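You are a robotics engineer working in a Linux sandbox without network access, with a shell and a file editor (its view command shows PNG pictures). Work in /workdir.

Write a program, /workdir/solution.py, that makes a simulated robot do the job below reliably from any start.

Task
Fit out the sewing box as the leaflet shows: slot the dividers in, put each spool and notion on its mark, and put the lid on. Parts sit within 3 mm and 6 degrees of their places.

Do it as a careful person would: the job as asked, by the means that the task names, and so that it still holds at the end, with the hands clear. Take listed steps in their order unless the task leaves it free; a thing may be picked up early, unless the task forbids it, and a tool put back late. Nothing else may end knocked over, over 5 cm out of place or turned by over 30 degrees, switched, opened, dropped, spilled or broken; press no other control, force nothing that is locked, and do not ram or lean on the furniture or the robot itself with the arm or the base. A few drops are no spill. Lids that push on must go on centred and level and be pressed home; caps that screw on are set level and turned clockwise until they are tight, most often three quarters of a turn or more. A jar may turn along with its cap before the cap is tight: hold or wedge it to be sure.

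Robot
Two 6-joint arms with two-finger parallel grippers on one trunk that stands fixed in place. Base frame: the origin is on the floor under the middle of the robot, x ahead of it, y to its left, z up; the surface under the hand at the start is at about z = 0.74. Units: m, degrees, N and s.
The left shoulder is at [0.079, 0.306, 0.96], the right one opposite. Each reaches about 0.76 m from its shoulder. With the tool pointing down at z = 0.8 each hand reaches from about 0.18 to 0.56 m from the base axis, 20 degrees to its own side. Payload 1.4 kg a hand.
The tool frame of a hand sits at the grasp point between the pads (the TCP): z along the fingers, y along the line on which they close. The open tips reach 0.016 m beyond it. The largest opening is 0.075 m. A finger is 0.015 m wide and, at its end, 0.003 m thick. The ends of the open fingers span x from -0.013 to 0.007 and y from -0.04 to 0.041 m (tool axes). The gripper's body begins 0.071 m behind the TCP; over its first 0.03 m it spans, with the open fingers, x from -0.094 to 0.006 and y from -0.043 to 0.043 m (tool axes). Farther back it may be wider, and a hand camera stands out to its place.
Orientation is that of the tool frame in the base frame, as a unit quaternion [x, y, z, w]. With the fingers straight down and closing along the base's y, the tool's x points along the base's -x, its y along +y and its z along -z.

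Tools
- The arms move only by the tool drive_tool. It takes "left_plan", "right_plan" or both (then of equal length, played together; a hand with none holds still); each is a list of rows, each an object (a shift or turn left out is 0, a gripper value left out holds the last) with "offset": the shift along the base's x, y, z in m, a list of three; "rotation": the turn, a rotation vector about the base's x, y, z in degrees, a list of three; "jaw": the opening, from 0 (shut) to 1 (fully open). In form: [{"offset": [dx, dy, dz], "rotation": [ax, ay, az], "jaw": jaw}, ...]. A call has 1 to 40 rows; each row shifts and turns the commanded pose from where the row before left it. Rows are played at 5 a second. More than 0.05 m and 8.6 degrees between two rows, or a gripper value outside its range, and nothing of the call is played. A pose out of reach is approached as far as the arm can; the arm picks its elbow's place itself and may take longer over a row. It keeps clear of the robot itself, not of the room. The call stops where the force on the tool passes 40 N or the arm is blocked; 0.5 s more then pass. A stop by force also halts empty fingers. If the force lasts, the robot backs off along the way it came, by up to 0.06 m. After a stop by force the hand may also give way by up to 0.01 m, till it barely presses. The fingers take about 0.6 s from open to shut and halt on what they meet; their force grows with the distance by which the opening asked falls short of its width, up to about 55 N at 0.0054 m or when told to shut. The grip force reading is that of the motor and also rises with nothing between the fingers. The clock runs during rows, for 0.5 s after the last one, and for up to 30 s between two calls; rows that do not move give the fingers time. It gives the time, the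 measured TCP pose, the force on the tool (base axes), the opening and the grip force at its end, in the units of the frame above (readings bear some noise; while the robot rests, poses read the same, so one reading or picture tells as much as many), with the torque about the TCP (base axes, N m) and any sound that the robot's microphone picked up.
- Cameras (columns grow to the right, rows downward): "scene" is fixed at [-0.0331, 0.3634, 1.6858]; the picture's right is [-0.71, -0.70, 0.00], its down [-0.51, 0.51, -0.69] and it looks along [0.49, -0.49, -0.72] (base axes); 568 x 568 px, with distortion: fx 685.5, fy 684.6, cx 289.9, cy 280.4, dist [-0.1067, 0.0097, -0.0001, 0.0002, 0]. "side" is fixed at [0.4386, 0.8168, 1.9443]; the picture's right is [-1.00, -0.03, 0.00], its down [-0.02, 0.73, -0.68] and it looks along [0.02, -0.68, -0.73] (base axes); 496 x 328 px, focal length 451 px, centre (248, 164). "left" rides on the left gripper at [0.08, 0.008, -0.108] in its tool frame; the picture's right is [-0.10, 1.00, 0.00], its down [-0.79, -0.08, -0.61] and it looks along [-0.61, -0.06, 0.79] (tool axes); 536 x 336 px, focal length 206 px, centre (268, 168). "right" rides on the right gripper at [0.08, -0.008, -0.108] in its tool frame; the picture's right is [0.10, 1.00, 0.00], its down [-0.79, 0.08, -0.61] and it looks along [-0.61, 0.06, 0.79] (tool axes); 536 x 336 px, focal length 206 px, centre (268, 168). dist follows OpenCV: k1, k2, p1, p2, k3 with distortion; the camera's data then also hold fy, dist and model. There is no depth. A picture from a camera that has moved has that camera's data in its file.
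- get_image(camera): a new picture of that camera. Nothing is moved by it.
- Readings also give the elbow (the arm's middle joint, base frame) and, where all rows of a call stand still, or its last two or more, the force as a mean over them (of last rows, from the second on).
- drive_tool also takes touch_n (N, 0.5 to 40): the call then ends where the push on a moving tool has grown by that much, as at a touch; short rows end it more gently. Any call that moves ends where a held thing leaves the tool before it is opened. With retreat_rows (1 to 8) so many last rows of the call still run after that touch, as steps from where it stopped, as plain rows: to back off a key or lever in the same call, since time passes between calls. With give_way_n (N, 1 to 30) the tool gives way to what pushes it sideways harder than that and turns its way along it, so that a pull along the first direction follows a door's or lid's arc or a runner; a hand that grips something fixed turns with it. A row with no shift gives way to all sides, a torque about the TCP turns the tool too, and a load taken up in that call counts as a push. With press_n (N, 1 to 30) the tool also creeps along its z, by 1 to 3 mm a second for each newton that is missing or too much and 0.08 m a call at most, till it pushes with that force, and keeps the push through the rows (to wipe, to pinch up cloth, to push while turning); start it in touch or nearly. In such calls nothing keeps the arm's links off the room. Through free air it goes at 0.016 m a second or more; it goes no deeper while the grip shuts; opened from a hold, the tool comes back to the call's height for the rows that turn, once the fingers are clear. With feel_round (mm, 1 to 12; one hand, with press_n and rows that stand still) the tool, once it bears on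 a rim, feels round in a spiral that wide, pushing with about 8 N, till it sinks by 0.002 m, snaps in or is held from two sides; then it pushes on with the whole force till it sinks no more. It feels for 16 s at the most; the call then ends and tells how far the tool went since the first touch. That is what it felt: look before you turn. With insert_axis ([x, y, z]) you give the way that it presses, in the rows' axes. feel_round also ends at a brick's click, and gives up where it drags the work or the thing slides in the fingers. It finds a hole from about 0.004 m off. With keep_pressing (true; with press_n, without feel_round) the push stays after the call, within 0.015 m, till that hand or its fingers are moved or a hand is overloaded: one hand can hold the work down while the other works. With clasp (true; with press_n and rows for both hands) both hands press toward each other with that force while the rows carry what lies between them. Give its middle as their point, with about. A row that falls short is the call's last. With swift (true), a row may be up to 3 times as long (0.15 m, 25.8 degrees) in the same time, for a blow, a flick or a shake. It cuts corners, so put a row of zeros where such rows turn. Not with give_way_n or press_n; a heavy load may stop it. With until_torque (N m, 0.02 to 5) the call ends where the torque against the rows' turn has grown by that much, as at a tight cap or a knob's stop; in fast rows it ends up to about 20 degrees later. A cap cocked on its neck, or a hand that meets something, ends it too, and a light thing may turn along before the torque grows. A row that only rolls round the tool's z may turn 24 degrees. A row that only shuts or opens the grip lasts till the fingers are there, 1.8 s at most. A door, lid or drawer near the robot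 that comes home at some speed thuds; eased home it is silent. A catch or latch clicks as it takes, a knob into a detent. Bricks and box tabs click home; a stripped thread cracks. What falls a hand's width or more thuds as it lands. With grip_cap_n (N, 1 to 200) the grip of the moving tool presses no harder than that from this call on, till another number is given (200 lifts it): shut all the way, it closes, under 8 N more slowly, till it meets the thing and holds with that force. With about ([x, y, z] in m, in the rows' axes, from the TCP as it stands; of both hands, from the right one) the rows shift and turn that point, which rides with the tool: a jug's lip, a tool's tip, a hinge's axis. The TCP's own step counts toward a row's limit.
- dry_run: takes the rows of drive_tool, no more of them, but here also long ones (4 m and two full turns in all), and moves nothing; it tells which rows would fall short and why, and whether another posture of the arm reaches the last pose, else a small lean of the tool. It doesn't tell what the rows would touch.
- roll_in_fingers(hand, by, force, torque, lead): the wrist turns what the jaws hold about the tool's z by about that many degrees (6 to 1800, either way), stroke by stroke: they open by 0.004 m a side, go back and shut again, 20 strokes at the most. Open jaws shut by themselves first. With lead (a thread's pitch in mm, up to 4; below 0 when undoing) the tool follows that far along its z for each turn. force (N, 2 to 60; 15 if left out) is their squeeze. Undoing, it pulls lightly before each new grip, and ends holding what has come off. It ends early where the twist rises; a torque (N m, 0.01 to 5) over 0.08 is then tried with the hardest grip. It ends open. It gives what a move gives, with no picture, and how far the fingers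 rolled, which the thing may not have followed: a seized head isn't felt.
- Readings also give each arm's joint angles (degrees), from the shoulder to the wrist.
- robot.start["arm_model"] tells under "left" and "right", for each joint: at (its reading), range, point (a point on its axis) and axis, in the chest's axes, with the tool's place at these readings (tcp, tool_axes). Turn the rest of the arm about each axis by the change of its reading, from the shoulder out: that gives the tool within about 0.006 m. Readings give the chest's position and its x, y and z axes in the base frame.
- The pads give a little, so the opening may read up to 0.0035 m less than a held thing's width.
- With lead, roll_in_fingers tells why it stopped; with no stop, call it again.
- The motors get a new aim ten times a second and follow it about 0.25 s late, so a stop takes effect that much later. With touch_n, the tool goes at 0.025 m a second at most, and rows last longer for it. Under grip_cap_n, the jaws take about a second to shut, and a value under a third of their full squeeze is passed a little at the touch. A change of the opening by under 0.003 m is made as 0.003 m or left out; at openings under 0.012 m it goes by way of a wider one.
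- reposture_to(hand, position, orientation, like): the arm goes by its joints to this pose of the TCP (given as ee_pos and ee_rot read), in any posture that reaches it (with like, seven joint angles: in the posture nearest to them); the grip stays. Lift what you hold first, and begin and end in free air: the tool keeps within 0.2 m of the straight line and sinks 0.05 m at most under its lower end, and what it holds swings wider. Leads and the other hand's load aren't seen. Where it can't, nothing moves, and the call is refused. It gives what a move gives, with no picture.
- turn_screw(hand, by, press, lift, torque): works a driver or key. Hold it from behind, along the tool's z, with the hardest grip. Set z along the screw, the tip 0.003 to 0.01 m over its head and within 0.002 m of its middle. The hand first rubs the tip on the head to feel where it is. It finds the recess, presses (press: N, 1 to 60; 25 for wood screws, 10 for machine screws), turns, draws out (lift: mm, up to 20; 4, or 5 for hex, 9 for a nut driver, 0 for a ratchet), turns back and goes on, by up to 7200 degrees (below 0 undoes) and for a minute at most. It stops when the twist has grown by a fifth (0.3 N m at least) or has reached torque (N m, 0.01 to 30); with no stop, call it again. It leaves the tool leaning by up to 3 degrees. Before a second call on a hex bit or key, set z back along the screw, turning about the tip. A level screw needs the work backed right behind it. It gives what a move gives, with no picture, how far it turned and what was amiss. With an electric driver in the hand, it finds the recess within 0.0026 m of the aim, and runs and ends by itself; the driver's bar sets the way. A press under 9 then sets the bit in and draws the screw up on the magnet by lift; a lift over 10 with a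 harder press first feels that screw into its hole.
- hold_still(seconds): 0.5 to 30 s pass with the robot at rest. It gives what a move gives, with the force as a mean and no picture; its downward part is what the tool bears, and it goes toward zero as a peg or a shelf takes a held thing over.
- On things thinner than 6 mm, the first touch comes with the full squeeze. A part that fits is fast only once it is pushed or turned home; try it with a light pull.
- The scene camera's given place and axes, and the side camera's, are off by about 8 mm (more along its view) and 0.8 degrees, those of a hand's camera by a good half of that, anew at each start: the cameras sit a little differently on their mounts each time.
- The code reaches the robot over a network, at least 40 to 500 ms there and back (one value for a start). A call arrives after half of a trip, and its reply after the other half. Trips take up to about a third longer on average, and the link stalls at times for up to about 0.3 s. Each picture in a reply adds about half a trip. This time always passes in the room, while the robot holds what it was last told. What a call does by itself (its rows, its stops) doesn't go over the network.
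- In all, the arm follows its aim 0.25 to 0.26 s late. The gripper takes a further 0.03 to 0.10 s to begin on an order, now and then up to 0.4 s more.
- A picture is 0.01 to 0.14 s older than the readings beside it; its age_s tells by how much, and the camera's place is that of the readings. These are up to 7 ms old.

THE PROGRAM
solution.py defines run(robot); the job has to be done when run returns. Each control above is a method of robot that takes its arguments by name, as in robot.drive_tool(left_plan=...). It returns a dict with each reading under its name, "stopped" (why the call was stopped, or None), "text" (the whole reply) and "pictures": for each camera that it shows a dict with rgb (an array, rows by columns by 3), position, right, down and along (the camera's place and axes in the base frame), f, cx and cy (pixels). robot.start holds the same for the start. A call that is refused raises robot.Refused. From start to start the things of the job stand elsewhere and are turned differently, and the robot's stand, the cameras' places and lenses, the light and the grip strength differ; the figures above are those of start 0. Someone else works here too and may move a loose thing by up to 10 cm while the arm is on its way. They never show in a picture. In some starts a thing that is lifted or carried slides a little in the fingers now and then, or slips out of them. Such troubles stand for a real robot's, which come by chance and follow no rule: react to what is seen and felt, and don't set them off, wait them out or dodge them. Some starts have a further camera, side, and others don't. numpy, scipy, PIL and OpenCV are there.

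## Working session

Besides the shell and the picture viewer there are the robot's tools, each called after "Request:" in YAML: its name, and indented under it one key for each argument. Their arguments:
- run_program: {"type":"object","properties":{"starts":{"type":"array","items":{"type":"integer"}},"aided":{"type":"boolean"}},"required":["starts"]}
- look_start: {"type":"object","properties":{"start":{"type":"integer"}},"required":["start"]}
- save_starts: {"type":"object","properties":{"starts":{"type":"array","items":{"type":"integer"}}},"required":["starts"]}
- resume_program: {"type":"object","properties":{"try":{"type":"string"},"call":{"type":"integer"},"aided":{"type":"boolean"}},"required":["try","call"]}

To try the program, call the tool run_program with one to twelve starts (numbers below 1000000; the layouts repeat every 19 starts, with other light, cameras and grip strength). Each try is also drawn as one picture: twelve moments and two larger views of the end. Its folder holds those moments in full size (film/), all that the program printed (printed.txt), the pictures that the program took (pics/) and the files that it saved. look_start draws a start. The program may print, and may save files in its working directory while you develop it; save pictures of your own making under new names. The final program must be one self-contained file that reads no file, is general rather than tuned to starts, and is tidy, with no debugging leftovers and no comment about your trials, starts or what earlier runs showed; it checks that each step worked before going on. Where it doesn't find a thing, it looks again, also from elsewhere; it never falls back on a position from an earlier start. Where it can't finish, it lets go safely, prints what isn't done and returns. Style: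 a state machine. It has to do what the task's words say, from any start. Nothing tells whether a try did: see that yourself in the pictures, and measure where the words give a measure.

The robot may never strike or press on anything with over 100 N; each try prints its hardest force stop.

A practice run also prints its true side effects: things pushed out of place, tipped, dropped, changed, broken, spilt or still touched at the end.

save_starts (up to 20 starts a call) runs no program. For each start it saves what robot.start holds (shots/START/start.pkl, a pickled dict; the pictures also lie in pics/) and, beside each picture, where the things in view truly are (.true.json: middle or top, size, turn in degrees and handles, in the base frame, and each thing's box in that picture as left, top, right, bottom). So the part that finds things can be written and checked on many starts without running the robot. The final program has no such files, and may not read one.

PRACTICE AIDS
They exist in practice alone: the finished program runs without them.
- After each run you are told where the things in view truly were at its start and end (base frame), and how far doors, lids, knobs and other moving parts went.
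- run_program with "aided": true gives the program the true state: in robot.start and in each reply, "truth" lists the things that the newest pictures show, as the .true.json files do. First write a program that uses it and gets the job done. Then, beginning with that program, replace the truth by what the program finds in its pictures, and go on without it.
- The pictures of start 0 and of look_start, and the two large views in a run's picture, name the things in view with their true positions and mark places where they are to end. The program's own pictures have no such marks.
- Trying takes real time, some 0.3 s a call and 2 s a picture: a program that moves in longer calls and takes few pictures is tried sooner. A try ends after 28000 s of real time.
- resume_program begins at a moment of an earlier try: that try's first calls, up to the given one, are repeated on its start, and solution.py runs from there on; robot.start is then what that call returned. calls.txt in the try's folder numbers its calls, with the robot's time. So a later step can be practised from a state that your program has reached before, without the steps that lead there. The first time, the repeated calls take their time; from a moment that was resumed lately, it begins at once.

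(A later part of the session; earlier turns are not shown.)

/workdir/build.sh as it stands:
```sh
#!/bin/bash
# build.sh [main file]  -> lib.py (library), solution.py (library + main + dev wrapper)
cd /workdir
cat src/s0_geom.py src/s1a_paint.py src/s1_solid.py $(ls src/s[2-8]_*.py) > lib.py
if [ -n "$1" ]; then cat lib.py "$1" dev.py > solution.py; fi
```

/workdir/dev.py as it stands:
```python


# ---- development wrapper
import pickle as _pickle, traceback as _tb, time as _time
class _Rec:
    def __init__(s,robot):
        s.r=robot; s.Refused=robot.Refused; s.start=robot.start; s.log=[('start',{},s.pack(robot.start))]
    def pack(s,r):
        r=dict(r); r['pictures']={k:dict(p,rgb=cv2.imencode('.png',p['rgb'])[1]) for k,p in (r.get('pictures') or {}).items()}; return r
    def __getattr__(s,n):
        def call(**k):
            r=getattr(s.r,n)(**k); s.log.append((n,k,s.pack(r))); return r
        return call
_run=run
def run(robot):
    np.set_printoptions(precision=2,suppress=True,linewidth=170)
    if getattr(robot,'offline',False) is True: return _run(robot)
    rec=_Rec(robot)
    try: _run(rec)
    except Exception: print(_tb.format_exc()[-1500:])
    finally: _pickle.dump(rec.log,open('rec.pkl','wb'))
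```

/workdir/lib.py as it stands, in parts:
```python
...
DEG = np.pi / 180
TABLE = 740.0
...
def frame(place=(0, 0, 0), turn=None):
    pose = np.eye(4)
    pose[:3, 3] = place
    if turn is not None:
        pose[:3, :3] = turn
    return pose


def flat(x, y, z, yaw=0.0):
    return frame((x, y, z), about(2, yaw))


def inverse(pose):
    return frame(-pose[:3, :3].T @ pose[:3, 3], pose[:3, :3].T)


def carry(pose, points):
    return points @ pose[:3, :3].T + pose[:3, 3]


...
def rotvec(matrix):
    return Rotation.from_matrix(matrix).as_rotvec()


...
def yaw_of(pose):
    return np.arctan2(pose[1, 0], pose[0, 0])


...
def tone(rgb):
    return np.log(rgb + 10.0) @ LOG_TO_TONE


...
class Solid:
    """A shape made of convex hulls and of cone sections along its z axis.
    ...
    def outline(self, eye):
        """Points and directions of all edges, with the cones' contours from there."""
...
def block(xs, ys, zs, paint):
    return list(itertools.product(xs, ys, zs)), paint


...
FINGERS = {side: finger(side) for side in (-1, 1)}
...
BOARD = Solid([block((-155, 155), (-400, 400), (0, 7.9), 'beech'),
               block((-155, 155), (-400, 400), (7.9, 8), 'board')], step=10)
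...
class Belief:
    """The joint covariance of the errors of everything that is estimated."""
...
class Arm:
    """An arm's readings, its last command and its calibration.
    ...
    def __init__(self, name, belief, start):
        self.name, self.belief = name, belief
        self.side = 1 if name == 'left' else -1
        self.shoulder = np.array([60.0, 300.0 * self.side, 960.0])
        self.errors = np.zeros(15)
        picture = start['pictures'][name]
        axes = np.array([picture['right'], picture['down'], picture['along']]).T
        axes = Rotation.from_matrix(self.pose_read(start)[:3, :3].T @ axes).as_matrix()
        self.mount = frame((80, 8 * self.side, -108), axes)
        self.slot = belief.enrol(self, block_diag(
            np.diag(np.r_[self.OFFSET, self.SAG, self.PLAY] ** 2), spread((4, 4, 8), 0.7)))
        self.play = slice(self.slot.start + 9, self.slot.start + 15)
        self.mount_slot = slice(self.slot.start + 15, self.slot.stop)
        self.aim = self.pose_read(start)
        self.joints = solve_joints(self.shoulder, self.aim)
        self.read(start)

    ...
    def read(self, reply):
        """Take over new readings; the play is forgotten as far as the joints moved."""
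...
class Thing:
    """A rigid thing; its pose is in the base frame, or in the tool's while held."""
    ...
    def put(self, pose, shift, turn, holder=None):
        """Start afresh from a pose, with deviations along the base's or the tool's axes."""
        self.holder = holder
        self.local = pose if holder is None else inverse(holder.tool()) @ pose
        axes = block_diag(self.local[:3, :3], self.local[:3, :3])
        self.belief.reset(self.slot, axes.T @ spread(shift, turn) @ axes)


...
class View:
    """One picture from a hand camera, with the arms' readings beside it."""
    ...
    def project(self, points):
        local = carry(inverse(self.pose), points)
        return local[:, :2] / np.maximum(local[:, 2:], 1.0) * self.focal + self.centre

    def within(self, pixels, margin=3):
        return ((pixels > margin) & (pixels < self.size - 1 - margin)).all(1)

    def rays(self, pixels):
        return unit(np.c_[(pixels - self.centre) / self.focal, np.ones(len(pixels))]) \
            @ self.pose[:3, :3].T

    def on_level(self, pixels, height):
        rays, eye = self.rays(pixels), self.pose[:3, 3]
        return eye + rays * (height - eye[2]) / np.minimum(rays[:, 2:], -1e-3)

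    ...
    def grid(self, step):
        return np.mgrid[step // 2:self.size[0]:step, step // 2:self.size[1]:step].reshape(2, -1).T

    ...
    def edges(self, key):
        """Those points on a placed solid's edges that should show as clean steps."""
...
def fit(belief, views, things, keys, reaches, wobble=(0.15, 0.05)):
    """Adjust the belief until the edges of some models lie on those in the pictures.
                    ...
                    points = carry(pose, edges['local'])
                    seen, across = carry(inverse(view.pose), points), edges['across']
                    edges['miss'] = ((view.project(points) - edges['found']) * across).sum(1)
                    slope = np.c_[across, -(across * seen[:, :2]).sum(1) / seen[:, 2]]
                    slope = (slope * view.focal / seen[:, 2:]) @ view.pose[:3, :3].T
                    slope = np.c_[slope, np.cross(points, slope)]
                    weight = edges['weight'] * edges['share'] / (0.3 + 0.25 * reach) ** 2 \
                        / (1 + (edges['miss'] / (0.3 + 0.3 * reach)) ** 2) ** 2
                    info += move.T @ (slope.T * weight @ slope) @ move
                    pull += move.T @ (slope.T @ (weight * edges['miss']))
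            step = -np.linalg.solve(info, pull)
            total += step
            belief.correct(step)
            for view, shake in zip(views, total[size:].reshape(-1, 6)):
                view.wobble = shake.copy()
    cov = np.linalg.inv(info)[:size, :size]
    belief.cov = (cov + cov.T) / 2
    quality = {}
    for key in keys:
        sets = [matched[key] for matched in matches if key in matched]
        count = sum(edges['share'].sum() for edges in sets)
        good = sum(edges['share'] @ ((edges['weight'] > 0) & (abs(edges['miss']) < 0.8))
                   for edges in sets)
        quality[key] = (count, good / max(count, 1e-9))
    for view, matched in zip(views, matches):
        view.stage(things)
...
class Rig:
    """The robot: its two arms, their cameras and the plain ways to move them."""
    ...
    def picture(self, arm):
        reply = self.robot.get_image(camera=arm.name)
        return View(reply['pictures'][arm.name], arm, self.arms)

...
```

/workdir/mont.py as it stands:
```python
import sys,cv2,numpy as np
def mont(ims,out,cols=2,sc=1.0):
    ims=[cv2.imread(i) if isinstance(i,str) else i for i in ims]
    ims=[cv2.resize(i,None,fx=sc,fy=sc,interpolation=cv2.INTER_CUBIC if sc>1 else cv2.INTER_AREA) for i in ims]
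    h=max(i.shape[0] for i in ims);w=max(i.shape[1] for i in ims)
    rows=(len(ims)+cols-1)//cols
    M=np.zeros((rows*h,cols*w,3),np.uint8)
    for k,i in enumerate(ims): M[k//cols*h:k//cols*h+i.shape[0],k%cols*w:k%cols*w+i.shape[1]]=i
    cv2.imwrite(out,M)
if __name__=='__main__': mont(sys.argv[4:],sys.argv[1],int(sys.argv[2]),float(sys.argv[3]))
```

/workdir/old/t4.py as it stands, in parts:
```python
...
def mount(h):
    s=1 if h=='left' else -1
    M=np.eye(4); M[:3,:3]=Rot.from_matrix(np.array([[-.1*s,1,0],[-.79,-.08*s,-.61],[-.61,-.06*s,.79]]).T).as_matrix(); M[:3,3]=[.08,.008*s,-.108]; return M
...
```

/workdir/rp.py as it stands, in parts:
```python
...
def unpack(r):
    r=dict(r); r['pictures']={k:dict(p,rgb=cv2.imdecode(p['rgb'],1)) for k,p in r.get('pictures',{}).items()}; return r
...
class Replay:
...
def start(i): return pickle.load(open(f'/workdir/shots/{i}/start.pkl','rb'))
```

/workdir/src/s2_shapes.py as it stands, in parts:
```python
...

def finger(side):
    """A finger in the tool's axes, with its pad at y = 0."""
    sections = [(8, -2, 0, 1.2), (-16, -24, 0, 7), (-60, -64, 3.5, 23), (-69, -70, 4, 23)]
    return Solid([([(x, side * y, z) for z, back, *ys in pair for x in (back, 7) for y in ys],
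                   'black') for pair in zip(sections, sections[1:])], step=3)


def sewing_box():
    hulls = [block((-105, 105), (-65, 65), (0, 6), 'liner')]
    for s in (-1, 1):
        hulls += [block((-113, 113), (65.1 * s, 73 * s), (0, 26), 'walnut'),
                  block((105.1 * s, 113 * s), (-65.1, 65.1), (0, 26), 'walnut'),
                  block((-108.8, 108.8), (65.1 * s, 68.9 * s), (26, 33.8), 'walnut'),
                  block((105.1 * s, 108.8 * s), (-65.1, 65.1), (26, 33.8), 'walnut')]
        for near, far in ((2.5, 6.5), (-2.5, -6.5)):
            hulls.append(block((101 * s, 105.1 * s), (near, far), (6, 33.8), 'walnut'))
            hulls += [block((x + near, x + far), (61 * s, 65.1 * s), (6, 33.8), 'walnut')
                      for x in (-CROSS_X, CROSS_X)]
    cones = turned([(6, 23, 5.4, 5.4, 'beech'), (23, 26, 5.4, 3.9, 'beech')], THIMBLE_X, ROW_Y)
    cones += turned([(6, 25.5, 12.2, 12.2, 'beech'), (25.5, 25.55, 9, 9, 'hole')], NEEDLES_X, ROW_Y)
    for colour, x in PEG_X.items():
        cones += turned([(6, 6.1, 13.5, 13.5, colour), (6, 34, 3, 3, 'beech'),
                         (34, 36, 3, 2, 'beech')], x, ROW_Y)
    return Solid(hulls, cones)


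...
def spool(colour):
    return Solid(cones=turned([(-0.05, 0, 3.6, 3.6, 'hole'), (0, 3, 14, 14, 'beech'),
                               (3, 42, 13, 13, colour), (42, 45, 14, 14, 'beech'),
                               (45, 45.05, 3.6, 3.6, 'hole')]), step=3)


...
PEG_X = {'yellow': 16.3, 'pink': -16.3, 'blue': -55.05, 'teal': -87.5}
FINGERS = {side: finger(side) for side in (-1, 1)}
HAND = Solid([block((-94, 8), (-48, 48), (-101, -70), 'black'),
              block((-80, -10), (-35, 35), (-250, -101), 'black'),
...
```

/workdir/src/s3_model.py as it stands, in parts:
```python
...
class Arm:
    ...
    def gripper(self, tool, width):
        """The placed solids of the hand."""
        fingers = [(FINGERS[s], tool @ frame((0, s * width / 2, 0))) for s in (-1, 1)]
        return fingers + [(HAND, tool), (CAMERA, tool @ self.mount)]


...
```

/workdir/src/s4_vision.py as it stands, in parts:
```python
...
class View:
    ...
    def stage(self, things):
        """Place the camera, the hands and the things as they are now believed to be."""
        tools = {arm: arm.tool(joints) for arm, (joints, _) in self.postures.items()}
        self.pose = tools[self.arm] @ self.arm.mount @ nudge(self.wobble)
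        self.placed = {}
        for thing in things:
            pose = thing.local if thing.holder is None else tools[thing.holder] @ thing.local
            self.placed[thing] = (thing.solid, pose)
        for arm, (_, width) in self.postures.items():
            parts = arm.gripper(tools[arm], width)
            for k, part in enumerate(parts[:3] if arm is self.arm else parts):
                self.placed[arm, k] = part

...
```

```bash
cd /workdir; export OMP_NUM_THREADS=1 OPENBLAS_NUM_THREADS=1; cat > ds.py <<'E'
import lib as S, rp, time
from lib import *
from mont import mont
RUNS=['008_start2']+[f'009_start{i}' for i in (0,3,6,10,13,16,18)]
def views_of(run,n=None):
    R=rp.Replay(run); belief=Belief(); rig=Rig(R,belief); V=[]; truth={}
    for name,k,r in R.log[1:]:
        if name=='get_image':
            arm=rig.left if k['camera']=='left' else rig.right
            v=View(rp.unpack(r)['pictures'][arm.name],arm,rig.arms); v.truth=r.get('truth'); V.append(v)
            if n and len(V)>=n: break
        else:
            for a in rig.arms: a.read(r)
    return belief,rig,V
def draw(v,sc=2,crop=None,gam=.75,txt=''):
    im=cv2.resize((255*(v.rgb[...,::-1]/255)**gam).astype(np.uint8),None,fx=sc,fy=sc,interpolation=cv2.INTER_CUBIC)
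    for key,e in getattr(v,'matched',{}).items():
        if key not in v.placed: continue
        px=v.project(carry(v.placed[key][1],e['local']))
        for i,p in enumerate(px):
            c=(255,0,255) if e['weight'][i]==0 else (0,255,0) if abs(e['miss'][i])<.8 else (0,0,255)
            cv2.circle(im,tuple(((p+.5)*sc*16-8).astype(int)),14,c,-1,cv2.LINE_AA,4)
    if crop is not None: im=im[int(crop[1]*sc):int(crop[3]*sc),int(crop[0]*sc):int(crop[2]*sc)].copy()
    cv2.putText(im,txt,(4,14),0,.5,(0,0,255))
    return im
def guess_board(V):
    P=[]
    for v in V:
        px=v.grid(4); t=tone(v.rgb[px[:,1],px[:,0]]); px=px[(t[:,1]<-.22)&(t[:,2]<-.08)&(t[:,2]>t[:,1])]
        px=px[v.rays(px)[:,2]<-.6]; P.append(v.on_level(px,TABLE+8))
    P=np.vstack(P); a,b=np.percentile(P[:,1],[.5,99.5]); return flat(np.percentile(P[:,0],3)+155,(a+b)/2,TABLE)
def calib(run,n=None):
    belief,rig,V=views_of(run,n); board=Thing('board',BOARD,belief); board.put(guess_board(V[:12]),(30,40,.1),(.02,.02,2)); g=board.local[:3,3].copy()
    keys=[board]+[(a,k) for a in rig.arms for k in (0,1)]
    q=fit(belief,V[:12],[board],keys,(60,45,30,20,12,7,4,2),wobble=(1.2,.3))
    return belief,rig,V,board,q,g
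if __name__=='__main__':
    for run in RUNS:
        t=time.time(); belief,rig,V,board,q,g=calib(run,12)
        tr=[x['centre'] for v in V for x in v.truth if x['name'].startswith('green')][0]
        print(run,g[:2],board.local[:2,3],tr[:2],'%.1f'%(yaw_of(board.local)/DEG),np.array([x[1] for x in q.values()]),'%.1fs'%(time.time()-t))
        for a in rig.arms: print('   ',a.errors[:9]/DEG,a.mount[:3,3],'wob',np.array([v.wobble*np.repeat([1,1/DEG],3) for v in V if v.arm is a]).std(0))
        if run==RUNS[0]: mont([draw(v,1) for v in V],'v/a.png',3)
E
./build.sh; python ds.py
```

```text
008_start2 [ 536.84 -112.05] [560.93 -85.54] [0.548, -0.128] 4.0 [0.67 0.49 0.58 0.57 0.42] 1.6s
    [ 3.64 -1.42  1.64  1.52 -2.34  1.43  1.28 -0.21 -0.03] [  86.45    8.39 -120.12] wob [0.48 0.31 1.09 0.11 0.19 0.1 ]
    [ 4.21  0.86 -0.69 -5.59 -0.3   1.33  1.48 -1.48 -1.86] [  77.82  -11.42 -108.04] wob [0.46 0.72 0.89 0.33 0.26 0.2 ]
009_start0 [ 608.52 -239.07] [ 586.87 -245.66] [0.598, -0.228] -2.8 [0.62 0.65 0.58 0.56 0.46] 1.7s
    [-1.78 -3.84  5.42 -5.27 -0.91  0.9   1.75 -0.41 -1.55] [  82.03    9.49 -116.77] wob [0.88 0.77 1.82 0.26 0.42 0.41]
    [-2.7   1.39  0.65  3.28 -1.67  2.59 -0.32 -0.16 -1.42] [  77.04   -4.94 -105.04] wob [0.84 1.05 3.07 0.29 0.35 0.31]
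009_start3 [ 586.61 -223.14] [ 590.63 -249.  ] [0.598, -0.228] -1.3 [0.64 0.6  0.67 0.56 0.41] 1.7s
    [-2.57 -0.45  1.24  0.67 -2.32 -9.27  1.12 -1.7  -1.15] [  81.09    5.79 -112.12] wob [0.21 0.73 0.64 0.29 0.1  0.41]
    [-2.54 -4.08  4.28 -0.53 -0.44 -0.96  3.04 -1.54 -1.33] [  81.7    -4.88 -114.69] wob [0.98 0.61 1.7  0.31 0.42 0.28]
009_start6 [ 576.64 -156.73] [ 614.71 -142.72] [0.598, -0.178] 3.8 [0.67 0.54 0.62 0.6  0.61] 1.7s
    [ 4.45 -1.32  3.41  0.33  0.19 -0.99  0.86  0.3  -1.59] [  82.19    2.99 -118.1 ] wob [0.55 0.25 2.51 0.24 0.25 0.33]
    [ 3.77 -0.7   3.54 -9.07  1.21 -2.77 -1.15 -0.24  0.51] [  77.88   -7.24 -119.18] wob [0.44 0.91 1.26 0.23 0.19 0.33]
009_start10 [ 551.9 -118. ] [ 550.18 -122.72] [0.548, -0.128] 0.4 [0.62 0.56 0.62 0.51 0.49] 1.7s
    [ 0.5  -0.28  0.05  0.38 -0.1   2.8   1.4  -0.72 -0.69] [  73.07    7.97 -111.23] wob [0.41 0.65 0.73 0.28 0.26 0.24]
    [-0.52 -0.4   2.06 -2.89 -2.61 -0.09  0.51 -1.4  -0.63] [  83.08   -4.82 -113.24] wob [0.39 0.34 0.78 0.21 0.11 0.41]
009_start13 [ 611.05 -232.62] [ 581.18 -240.57] [0.598, -0.228] -2.0 [0.6  0.56 0.44 0.58 0.63] 1.7s
    [-2.01 -0.72 -0.28  0.9  -1.65  2.68  1.28 -0.26 -0.51] [  81.12   11.9  -122.43] wob [0.67 0.28 0.66 0.17 0.24 0.33]
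    [-2.77 -2.85  3.63  1.46 -2.27 -0.54  1.67 -1.01 -0.06] [  85.23   -2.98 -124.6 ] wob [0.52 0.54 0.79 0.3  0.24 0.27]
009_start16 [ 565.32 -127.23] [ 548.74 -120.93] [0.549, -0.121] -1.9 [0.69 0.5  0.61 0.61 0.44] 1.7s
    [ 0.12 -0.44 -0.68  0.04  1.4   1.59  1.57 -1.22 -0.72] [  81.79    8.92 -115.32] wob [0.84 0.48 1.02 0.16 0.29 0.21]
    [ 0.07  3.41  0.02  1.64  0.   -0.5  -0.55 -0.98 -1.27] [  84.26  -12.75 -113.6 ] wob [0.76 0.9  0.94 0.31 0.36 0.48]
009_start18 [586.15 -62.1 ] [593.01 -86.56] [0.598, -0.078] -1.0 [0.58 0.45 0.55 0.62 0.55] 1.8s
    [-1.01 -3.32  4.62 -5.32 -0.38 -0.21  1.28 -0.17 -0.97] [  76.3     3.07 -105.41] wob [0.84 0.54 0.6  0.18 0.33 0.41]
    [-1.   -0.95  3.91 -0.5   1.34  0.89  0.46 -1.56 -0.84] [  81.63  -10.   -121.26] wob [0.31 0.66 0.96 0.26 0.17 0.17]
```

View /workdir/v/a.png

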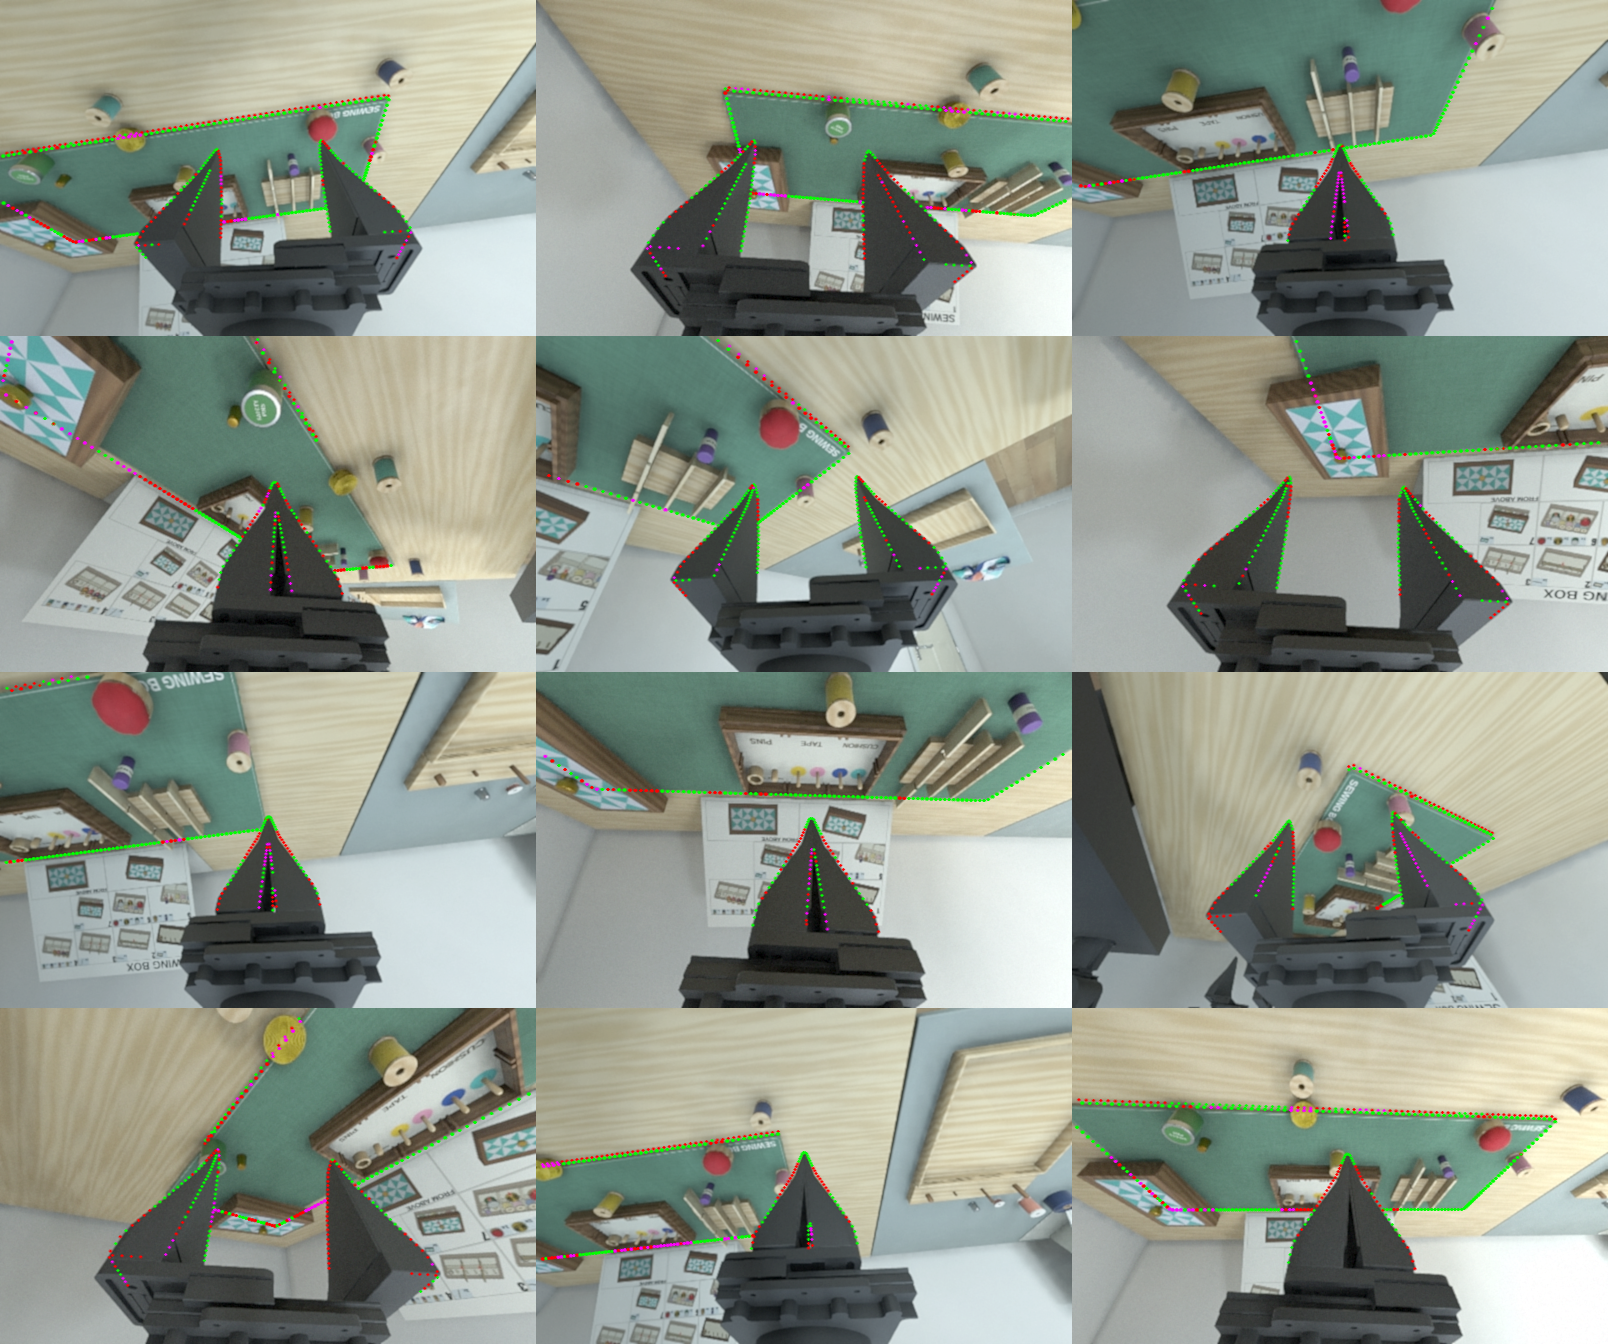

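```bash
cd /workdir; export OMP_NUM_THREADS=1 OPENBLAS_NUM_THREADS=1; cat > bundle.py <<'E'
from ds import *
import inspect,types
src=inspect.getsource(S.fit).replace("                    info += move.T","                    edges['w']=weight; edges['J']=slope@move\n                    info += move.T").replace("    quality = {}","    belief.info=info\n    quality = {}")
exec(src.replace('def fit','def fit2'),S.__dict__); fit2=S.fit2
def G(g): return types.SimpleNamespace(**g)
def bundle(sets,make,install,g,free,reaches,wobble=(3,1),gp=1.5):
    """sets: list of dict(belief,views,things,keys); make(g)->{label:Solid}; install(solids); label(key)"""
    g=dict(g)
    for reach in reaches:
        sol=make(g); install(sol); alt=[make(dict(g,**{f:g[f]+1e-3})) for f in free]; m=len(free); H=np.eye(m)/gp**2; b=np.zeros(m); ms=[]
        for d in sets:
            B=d['belief']; B.cov=d['cov'].copy(); B.pullback=None
            fit2(B,d['views'],d['things'],d['keys'],[reach],wobble); C=np.zeros((len(B.info),m))
            for v in d['views']:
                for key,e in v.matched.items():
                    solid,pose=v.placed[key]; lab=[l for l,s in sol.items() if s is solid]
                    if not lab: continue
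                    eye=carry(inverse(pose),v.pose[:3,3]); P0=solid.outline(eye)[0]; u0=v.project(carry(pose,P0[e['index']])); K=np.zeros((len(u0),m))
                    for j,a in enumerate(alt):
                        P1=a[lab[0]].outline(eye)[0]
                        if len(P1)!=len(P0): continue
                        K[:,j]=((v.project(carry(pose,P1[e['index']]))-u0)*e['across']).sum(1)/1e-3
                    K[abs(K)>50]=0
                    H+=K.T*e['w']@K; b+=K.T@(e['w']*e['miss']); C+=e['J'].T*e['w']@K; ms+=list(abs(e['miss'][e['weight']>0]))
            H-=C.T@np.linalg.solve(B.info,C)
        x=-np.linalg.solve(H,b)
        for f,dx in zip(free,x): g[f]+=float(np.clip(dx,-3,3))
    sd=np.sqrt(np.diag(np.linalg.inv(H))); install(make(g))
    print('median %.3f n %d'%(np.median(ms),len(ms)),' '.join(f'{f}={g[f]:.2f}({s:.2f})' for f,s in zip(free,sd)))
    return g
E
cat > f_fing.py <<'E'
from bundle import *
import pickle
g=dict(xf=7,xt=-2,yt=1.2,zt=8,z1=-4,y1=3.5,x1=-13,i1=.01,z4=-18,y4=6.5,x4=-26,i4=.3,z2=-60,y2=23,x2=-64,i2=3.5,z3=-69,y3=23,i3=4,xb=7)
def make(g):
    g=G(g); sec=[(g.zt,g.xt,g.xf,0,g.yt),(g.z1,g.x1,g.xf,g.i1,g.y1),(g.z4,g.x4,g.xf,g.i4,g.y4),(g.z2,g.x2,g.xf,g.i2,g.y2),(g.z3,g.x2-8,g.xf,g.i3,g.y3)]
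    return {s:Solid([([(x,s*y,z) for z,back,front,*ys in pair for x in (back,front) for y in ys],'black') for pair in zip(sec,sec[1:])],step=3) for s in (-1,1)}
sets=[]
for run in RUNS:
    belief,rig,V=views_of(run,20); keys=[(a,k) for a in rig.arms for k in (0,1)]; cov=belief.cov.copy()
    fit(belief,V[:12],[],keys,(40,25,12,6,3),(.01,.001)); sets.append(dict(belief=belief,views=V[:20:1][:14],things=[],keys=keys,cov=cov,rig=rig))
free=['xt','yt','y1','x1','i1','y4','x4','i4','z2','y2','x2','i2','z3','y3','i3']
g=bundle(sets,make,lambda s:S.FINGERS.update(s),g,free,[5,4,3,3,2,2,2],(.01,.001))
M=np.array([np.r_[a.mount[:3,3]*[1,a.side,1],rotvec(a.mount[:3,:3].T@Arm(a.name,Belief(),rp.start(0)).mount[:3,:3])/DEG] for d in sets for a in d['rig'].arms]); print(M.mean(0),M.std(0))
V=sets[0]['views']; mont([draw(V[i],4,(100,130,450,290),.5) for i in (4,5,7)],'v/a.png',1)
E
python f_fing.py
```

```text
median 0.365 n 11607 xt=-7.65(0.33) yt=1.76(0.07) y1=3.87(0.04) x1=-15.08(0.30) i1=-0.90(0.05) y4=6.57(0.03) x4=-30.04(0.20) i4=0.50(0.03) z2=-58.35(0.15) y2=23.44(0.04) x2=-64.69(0.50) i2=2.67(0.03) z3=-67.58(0.12) y3=23.28(0.05) i3=4.15(0.15)
[  78.7     7.58 -117.08   -0.87    0.08    0.12] [3.18 3.13 5.78 0.28 0.36 0.35]
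```

View /workdir/v/a.png

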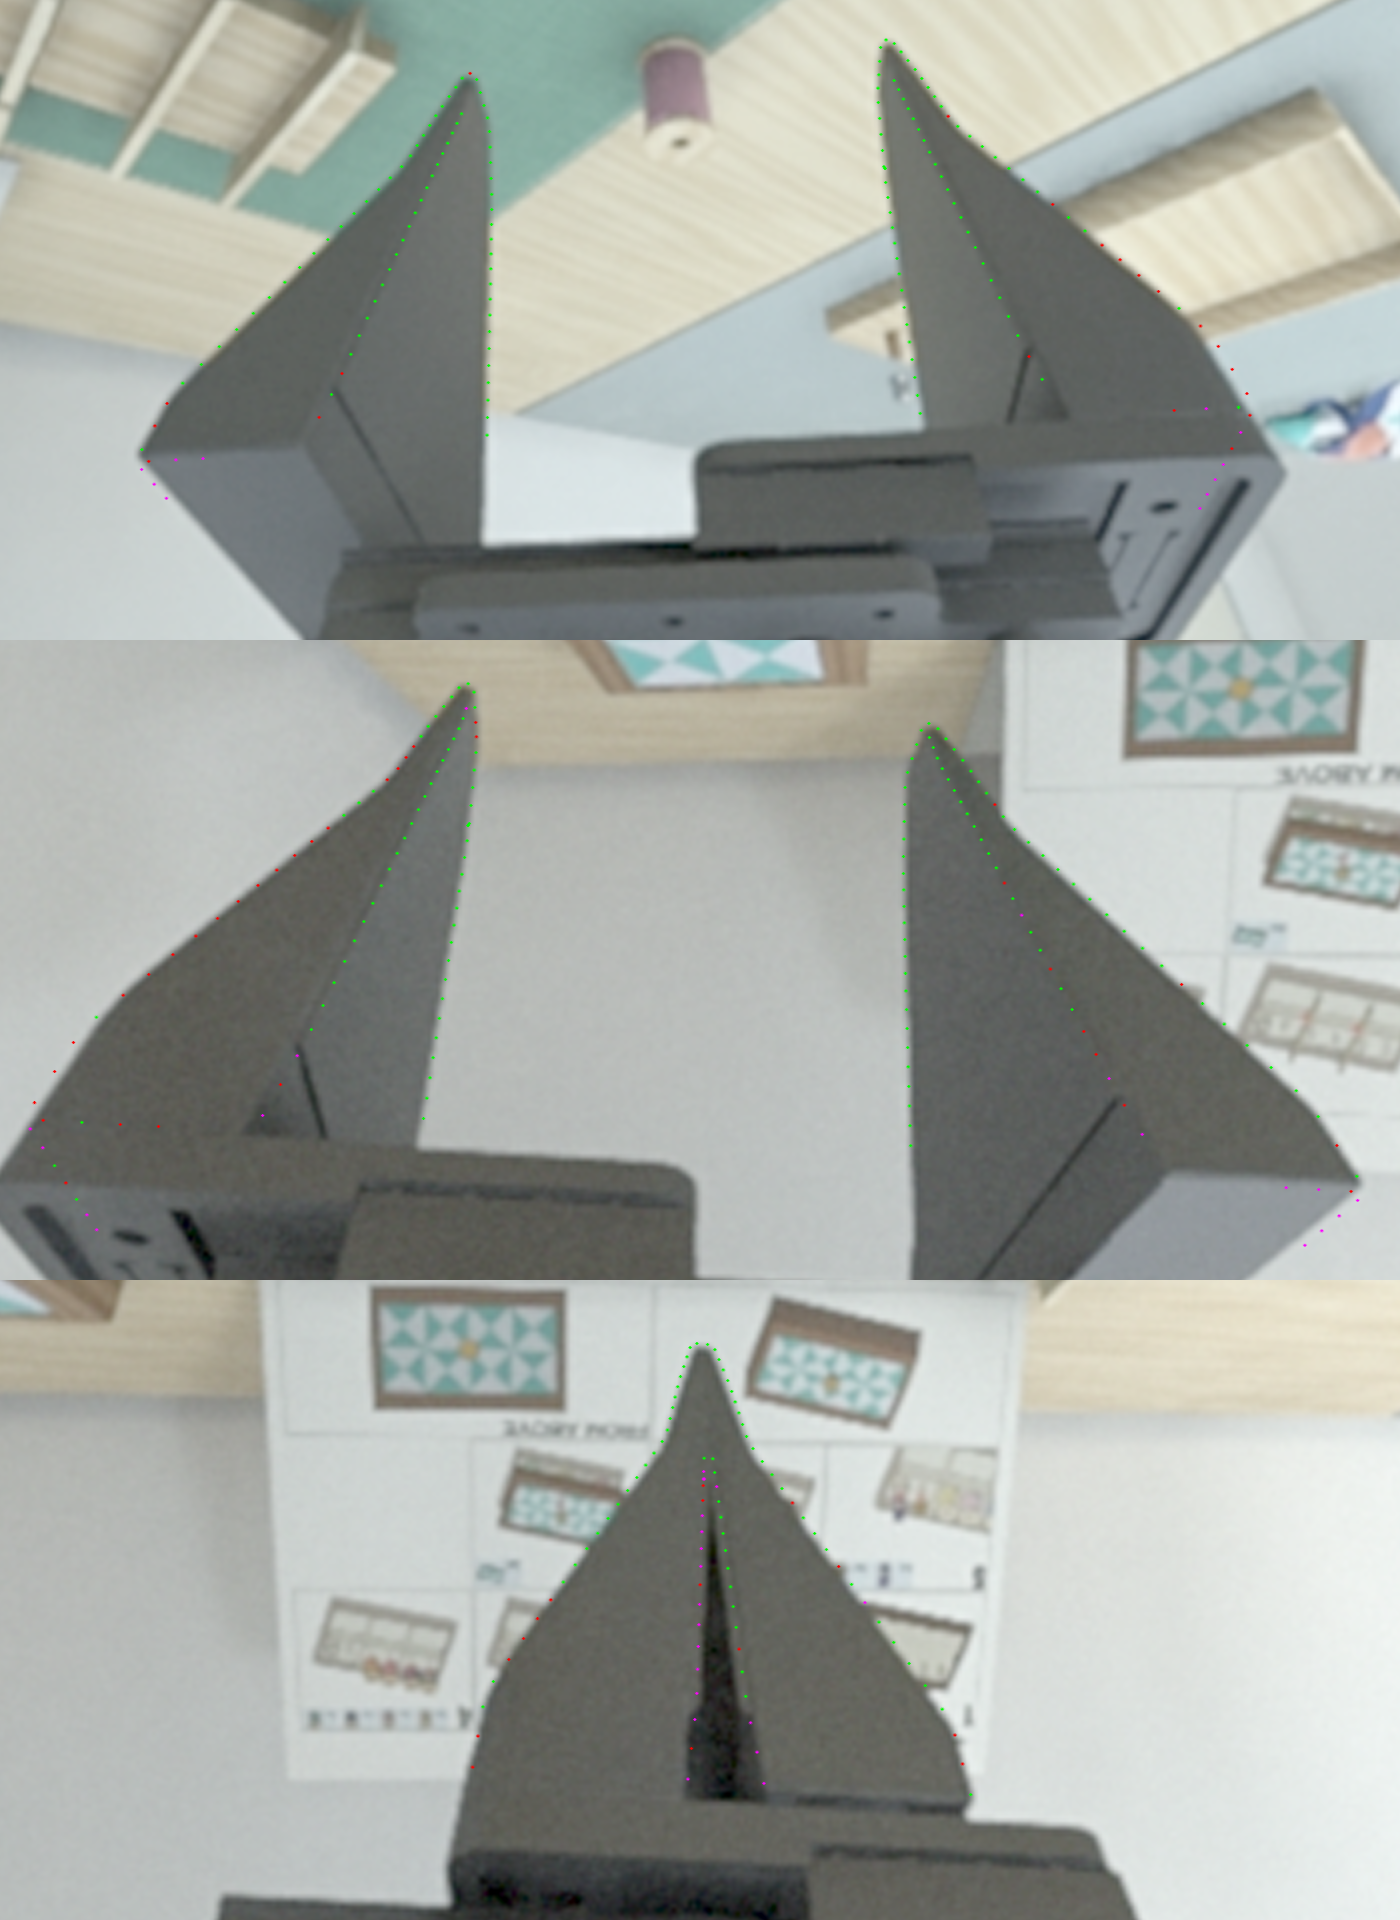

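```bash
cd /workdir; export OMP_NUM_THREADS=1 OPENBLAS_NUM_THREADS=1; python - <<'E'
s=open('src/s2_shapes.py').read()
s=s.replace("""HAND = Solid([block((-94, 8), (-48, 48), (-101, -70), 'black'),""","""KNUCKLES = {side: Solid([([(x, side * y, z) for z, back, outer in ((-45, -54, 22), (-52, -62, 25), (-70, -80, 25))
                           for x in (back, 7.5) for y in (1, outer)], 'black')], step=6) for side in (-1, 1)}
HAND = Solid([block((-94, 7), (-48, 48), (-101, -71), 'black'),
              block((-10, 7), (-45, 45), (-71, -58), 'black'),""")
open('src/s2_shapes.py','w').write(s)
s=open('src/s3_model.py').read()
s=s.replace("""        fingers = [(FINGERS[s], tool @ frame((0, s * width / 2, 0))) for s in (-1, 1)]
        return fingers +""","""        jaws = [(solids[side], tool @ frame((0, side * width / 2, 0)))
                for solids in (FINGERS, KNUCKLES) for side in (-1, 1)]
        return jaws +""")
open('src/s3_model.py','w').write(s)
s=open('src/s4_vision.py').read()
s=s.replace("parts[:3] if","parts[:-1] if")
open('src/s4_vision.py','w').write(s)
E
./build.sh; cat > f_fing.py <<'E'
from bundle import *
import sys
g=dict(sl=float(sys.argv[1]),xt=-7,yt=1.7,zt=16,z1=4,y1=3.8,x1=-14,i1=0.01,z4=-10,y4=6.5,x4=-29,i4=.3,z2=-45,y2=21,x2=-58,i2=2.4)
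def make(g):
    g=G(g); sec=[(g.zt,g.xt,0,g.yt),(g.z1,g.x1,g.i1,g.y1),(g.z4,g.x4,g.i4,g.y4),(g.z2,g.x2,g.i2,g.y2)]
    return {s:Solid([([(x,s*y,z) for z,back,*ys in pair for x in (back,7+g.sl*(z-16)) for y in ys],'black') for pair in zip(sec,sec[1:])],step=3) for s in (-1,1)}
sets=[]; S.FINGERS.update(make(g))
for run in RUNS:
    belief,rig,V=views_of(run,14); keys=[(a,k) for a in rig.arms for k in (0,1)]; cov=belief.cov.copy()
    fit(belief,V[:12],[],keys,(40,25,12,6,3),(.01,.001)); sets.append(dict(belief=belief,views=V,things=[],keys=keys,cov=cov,rig=rig))
free=['xt','yt','y1','x1','z4','y4','x4','i4','y2','x2','i2']
g=bundle(sets,make,lambda s:S.FINGERS.update(s),g,free,[4,3,3,2,2,2],(.01,.001))
M=np.array([np.r_[a.mount[:3,3]*[1,a.side,1],rotvec(a.mount[:3,:3].T@Arm(a.name,Belief(),rp.start(0)).mount[:3,:3])/DEG] for d in sets for a in d['rig'].arms]); print(M.mean(0),M.std(0))
if len(sys.argv)>2:
  print(M[:,:3].T)
  # repeatability: fresh fits on the survey only / on the close views only
  D=[]
  for run in RUNS:
    r=[]
    for sl in (slice(0,6),slice(6,12)):
        belief,rig,V=views_of(run,12); fit(belief,V[sl],[],[(a,k) for a in rig.arms for k in (0,1)],(40,25,12,6,3,2),(.01,.001)); r.append([inverse(a.mount)[:3,3] for a in rig.arms])
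    D+=list(np.array(r[0])-r[1])
  print('tcp in cam diff',np.std(D,0))
E
python f_fing.py 0 1 & python f_fing.py 0.02; wait
```

```text
median 0.225 n 9105 xt=-7.01(0.28) yt=1.78(0.06) y1=3.86(0.04) x1=-18.72(0.18) z4=-11.98(0.20) y4=6.61(0.06) x4=-31.56(0.27) i4=0.50(0.04) y2=19.99(0.07) x2=-63.06(0.76) i2=2.45(0.04)
[  74.61    6.99 -111.72   -2.82    0.1     0.15] [2.97 3.14 5.77 0.24 0.28 0.33]
median 0.225 n 9789 xt=-6.88(0.28) yt=1.80(0.06) y1=3.86(0.04) x1=-18.24(0.18) z4=-11.90(0.20) y4=6.58(0.06) x4=-30.42(0.25) i4=0.45(0.03) y2=19.95(0.07) x2=-61.12(0.63) i2=2.46(0.04)
[  77.28    7.   -110.11   -1.62    0.1     0.16] [3.04 3.13 5.73 0.23 0.26 0.3 ]
[[  82.57   74.66   78.53   75.1    78.1    78.32   78.45   73.9    71.02   78.75   78.19   81.11   79.03   79.56   72.12   77.01]
 [   7.79   10.96    7.87    4.35    5.63    4.63    3.18    6.46    6.81    5.68   13.08    1.94    7.94   12.59    3.89    9.19]
 [-115.44 -103.13 -111.98 -101.75 -105.63 -110.86 -114.75 -113.43 -105.09 -107.19 -120.38 -118.7  -109.43 -108.72 -100.79 -114.53]]
tcp in cam diff [0.05 0.05 0.19]
```

```bash
cd /workdir; export OMP_NUM_THREADS=1 OPENBLAS_NUM_THREADS=1; sed -i 's/xt=-7,yt=1.7,zt=16,z1=4,y1=3.8,x1=-14,i1=0.01,z4=-10,y4=6.5,x4=-29,i4=.3,z2=-45,y2=21,x2=-58/xt=-7,yt=1.8,zt=16,z1=4,y1=3.86,x1=-17,i1=0.01,z4=-11.9,y4=6.6,x4=-29,i4=.45,z2=-45,y2=20,x2=-59/' f_fing.py; python f_fing.py 0.044; python - <<'E'
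from ds import *
belief,rig,V=views_of('009_start16',14)
for t in V[-1].truth+V[0].truth+V[1].truth:
    if t['tilt']: print(t)
belief,rig,V=views_of('009_start0',14)
for t in V[0].truth+V[1].truth:
    if t['tilt']: print(t)
E
```

```text
median 0.203 n 6340 xt=-6.53(0.32) yt=1.52(0.08) y1=3.67(0.05) x1=-18.84(0.21) z4=-13.08(0.23) y4=6.46(0.07) x4=-33.50(0.32) i4=0.49(0.05) y2=19.20(0.08) x2=-64.63(1.09) i2=2.30(0.06)
[  72.35    6.9  -112.72   -3.72    0.07    0.11] [2.82 3.07 5.56 0.47 0.32 0.41]
{'name': 'needle case', 'centre': [0.371, -0.059, 0.748], 'size': [0.017, 0.017, 0.047], 'yaw': 90.0, 'tilt': 89, 'foot_top_z': [0.738, 0.758]}
{'name': 'rolled measuring tape', 'centre': [0.389, -0.177, 0.757], 'size': [0.038, 0.038, 0.019], 'yaw': 28.0, 'tilt': 25, 'foot_top_z': [0.737, 0.776]}
{'name': 'safety pin tin', 'centre': [0.349, -0.363, 0.759], 'size': [0.04, 0.04, 0.043], 'yaw': -96.0, 'tilt': 89, 'foot_top_z': [0.736, 0.782]}
{'name': 'needle case', 'centre': [0.371, -0.059, 0.748], 'size': [0.017, 0.017, 0.047], 'yaw': 90.0, 'tilt': 89, 'foot_top_z': [0.738, 0.758]}
{'name': 'rolled measuring tape', 'centre': [0.389, -0.177, 0.757], 'size': [0.038, 0.038, 0.019], 'yaw': 28.0, 'tilt': 25, 'foot_top_z': [0.737, 0.776]}
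{'name': 'safety pin tin', 'centre': [0.349, -0.363, 0.759], 'size': [0.04, 0.04, 0.043], 'yaw': -96.0, 'tilt': 89, 'foot_top_z': [0.736, 0.782]}
{'name': 'needle case', 'centre': [0.371, -0.059, 0.748], 'size': [0.017, 0.017, 0.047], 'yaw': 90.0, 'tilt': 89, 'foot_top_z': [0.738, 0.758]}
{'name': 'rolled measuring tape', 'centre': [0.389, -0.177, 0.757], 'size': [0.038, 0.038, 0.019], 'yaw': 28.0, 'tilt': 25, 'foot_top_z': [0.737, 0.776]}
{'name': 'safety pin tin', 'centre': [0.349, -0.363, 0.759], 'size': [0.04, 0.04, 0.043], 'yaw': -96.0, 'tilt': 89, 'foot_top_z': [0.736, 0.782]}
{'name': 'blue wooden spool', 'centre': [0.414, -0.019, 0.754], 'size': [0.028, 0.028, 0.045], 'yaw': 90.0, 'tilt': 90, 'foot_top_z': [0.735, 0.773]}
{'name': 'red pincushion', 'centre': [0.424, 0.06, 0.765], 'size': [0.047, 0.047, 0.042], 'yaw': 82.0, 'tilt': 13, 'foot_top_z': [0.738, 0.792]}
{'name': 'rolled measuring tape', 'centre': [0.435, -0.303, 0.755], 'size': [0.038, 0.038, 0.019], 'yaw': -90.0, 'tilt': 19, 'foot_top_z': [0.74, 0.77]}
{'name': 'blue wooden spool', 'centre': [0.414, -0.019, 0.754], 'size': [0.028, 0.028, 0.045], 'yaw': 90.0, 'tilt': 90, 'foot_top_z': [0.735, 0.773]}
{'name': 'red pincushion', 'centre': [0.424, 0.06, 0.765], 'size': [0.047, 0.047, 0.042], 'yaw': 82.0, 'tilt': 13, 'foot_top_z': [0.738, 0.792]}
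{'name': 'rolled measuring tape', 'centre': [0.435, -0.303, 0.755], 'size': [0.038, 0.038, 0.019], 'yaw': -90.0, 'tilt': 19, 'foot_top_z': [0.74, 0.77]}
```

```bash
cd /workdir; export OMP_NUM_THREADS=1 OPENBLAS_NUM_THREADS=1; python f_fing.py -0.027
```

```text
median 0.220 n 10102 xt=-6.07(0.26) yt=1.82(0.06) y1=3.85(0.04) x1=-17.17(0.17) z4=-12.26(0.19) y4=6.48(0.06) x4=-29.12(0.24) i4=0.41(0.03) y2=19.46(0.06) x2=-58.45(0.52) i2=2.40(0.04)
[  80.88    7.   -107.63    0.06    0.11    0.16] [3.15 3.14 5.66 0.22 0.29 0.29]
```

```bash
cd /workdir; export OMP_NUM_THREADS=1 OPENBLAS_NUM_THREADS=1; python - <<'E'
s=open('src/s2_shapes.py').read()
a=s.index('def finger'); b=s.index('def sewing_box')
s=s[:a]+'''def finger(side, sections):
    """A piece of a finger whose pad is at y = 0, from rows of (z, back, front, inner, outer)."""
    return Solid([([(x, side * y, z) for z, back, front, *ys in pair
                    for x in (back, front) for y in ys], 'black')
                  for pair in zip(sections, sections[1:])], step=3)


'''+s[b:]
a=s.index('FINGERS = '); b=s.index('HAND = ')
s=s[:a]+'''FINGERS = {side: finger(side, [(16, -6.1, 7, 0, 1.8), (4, -17.2, 7.3, 0, 3.85),
                               (-12.3, -29.1, 7.75, 0.4, 6.5), (-45, -58.5, 8.65, 2.4, 19.5)])
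           for side in (-1, 1)}
KNUCKLES = {side: finger(side, [(-45, -59, 9, 2, 20.5), (-52, -66, 9.5, 2, 24.5),
                                (-70, -80, 10, 2, 25)]) for side in (-1, 1)}
'''+s[b:]
s=s.replace("block((-10, 7), (-45, 45), (-71, -58)","block((-10, 10), (-45, 45), (-71, -57)").replace("block((-94, 7), (-48, 48)","block((-94, 10), (-48, 48)")
open('src/s2_shapes.py','w').write(s)
E
./build.sh; cat >> ds.py <<'E'
KEY={'sewing box':'box','long divider':'long','short divider':'short','teal wooden spool':'teal','blue wooden spool':'blue','pink wooden spool':'pink','yellow wooden spool':'yellow','brass thimble':'thimble','needle case':'needles','red pincushion':'cushion','rolled measuring tape':'tape','safety pin tin':'tin','sewing box lid':'lid','green project board':'board','divider holder':'rack'}
def solids():
    return dict(box=S.BOX,long=S.LONG_DIVIDER,short=S.SHORT_DIVIDER,thimble=S.THIMBLE,needles=S.NEEDLE_CASE,cushion=S.CUSHION,tape=S.TAPE,tin=S.TIN,lid=S.LID,board=S.BOARD,rack=S.RACK,**{c:spool(c) for c in PEG_X})
def truthset(run,n=None):
    belief,rig,V=views_of(run,n); T={}; sol=solids()
    for v in V:
        for t in v.truth or []:
            if t['name'] in KEY:
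                k=KEY[t['name']]; T.setdefault(k,{})[tuple(t['centre'])]=t
    things=[]
    for k,ts in T.items():
        if len(ts)>1 and k!='short': continue
        for t in ts.values():
            if t['tilt']: continue
            th=Thing(k,sol[k],belief); c=1000*np.array(t['centre']); z=round(t['foot_top_z'][0]*1000)
            th.put(flat(c[0],c[1],z,(t['yaw']+(90 if k in('board','rack') else 0))*DEG),(.5,.5,.05),(.02,.02,.4)); things.append(th)
    cov=belief.cov.copy(); board=[t for t in things if t.name=='board']; fg=[(a,k) for a in rig.arms for k in (0,1)]
    fit(belief,V[:12],board,board+fg,(60,45,30,20,12,7,4),wobble=(1.2,.3))
    big=[t for t in things if t.name in('board','box','rack')]
    for rs in ((12,7),(5,3)):
        belief.cov=cov.copy(); fit(belief,V,things,things+fg,rs,wobble=(2,.5))
    return dict(belief=belief,views=V,things=things,keys=things+fg,cov=cov,rig=rig,run=run)
E
sed -i "s/^if __name__=='__main__':/def main():/" ds.py; cat > f_all.py <<'E'
from bundle import *
import pickle
sets=[truthset(r) for r in RUNS[:2]]
def crop(v,t,half=None):
    p=v.project(carry(t.local,t.solid.points)); lo,hi=p.min(0),p.max(0); c=(lo+hi)/2; r=max(hi-lo)/2+5
    if not v.within(c[None]).all(): return None
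    x0=int(np.clip(c[0]-r,0,max(536-2*r,0))); y0=int(np.clip(c[1]-r,0,max(336-2*r,0))); r=min(r,168)
    return draw(v,int(np.ceil(390/(2*r))),(x0,y0,x0+int(2*r),y0+int(2*r)),.7,t.name)
ims=[]
for nm in ('box','lid','rack','long','short','pink','teal','thimble','needles','cushion','tin','tape'):
    best=max(((v.matched[t]['share'].sum(),i,v,t) for d in sets for t in d['things'] if t.name==nm for i,v in enumerate(d['views']) if t in v.matched),key=lambda x:x[0],default=None)
    if best: c=crop(best[2],best[3]); ims+=[cv2.resize(c,(390,390),interpolation=cv2.INTER_AREA)] if c is not None else []
mont(ims,'v/a.png',4)
for d in sets:
    for a in d['rig'].arms: print('   ',a.errors[:9]/DEG,a.mount[:3,3],'wob',np.array([v.wobble*np.repeat([1,1/DEG],3) for v in d['views'] if v.arm is a]).std(0))
E
time python f_all.py
```

```text
    [-0.42  2.51 -0.14  2.27 -1.93  1.3  -1.18 -1.89  2.17] [  86.19    8.14 -112.99] wob [1.08 0.93 1.54 0.47 0.5  0.33]
    [ -0.3  -10.27  12.15  -8.1   -0.72   1.     5.1   -5.14  -0.43] [  78.35  -12.06 -102.87] wob [1.7  1.27 2.71 0.67 0.77 0.34]
    [-0.79 -4.76  2.84 -2.38 -0.81 -0.23  2.72  0.07 -0.95] [  83.27    7.9  -110.94] wob [0.51 0.58 1.76 0.28 0.21 0.3 ]
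    [-0.89  2.31 -3.12  4.2  -1.49  2.14 -0.03  0.55 -0.16] [ 77.61  -5.07 -97.28] wob [1.43 1.6  2.34 0.76 0.71 0.33]
real	0m21.390s
user	0m20.383s
sys	0m1.052s
```

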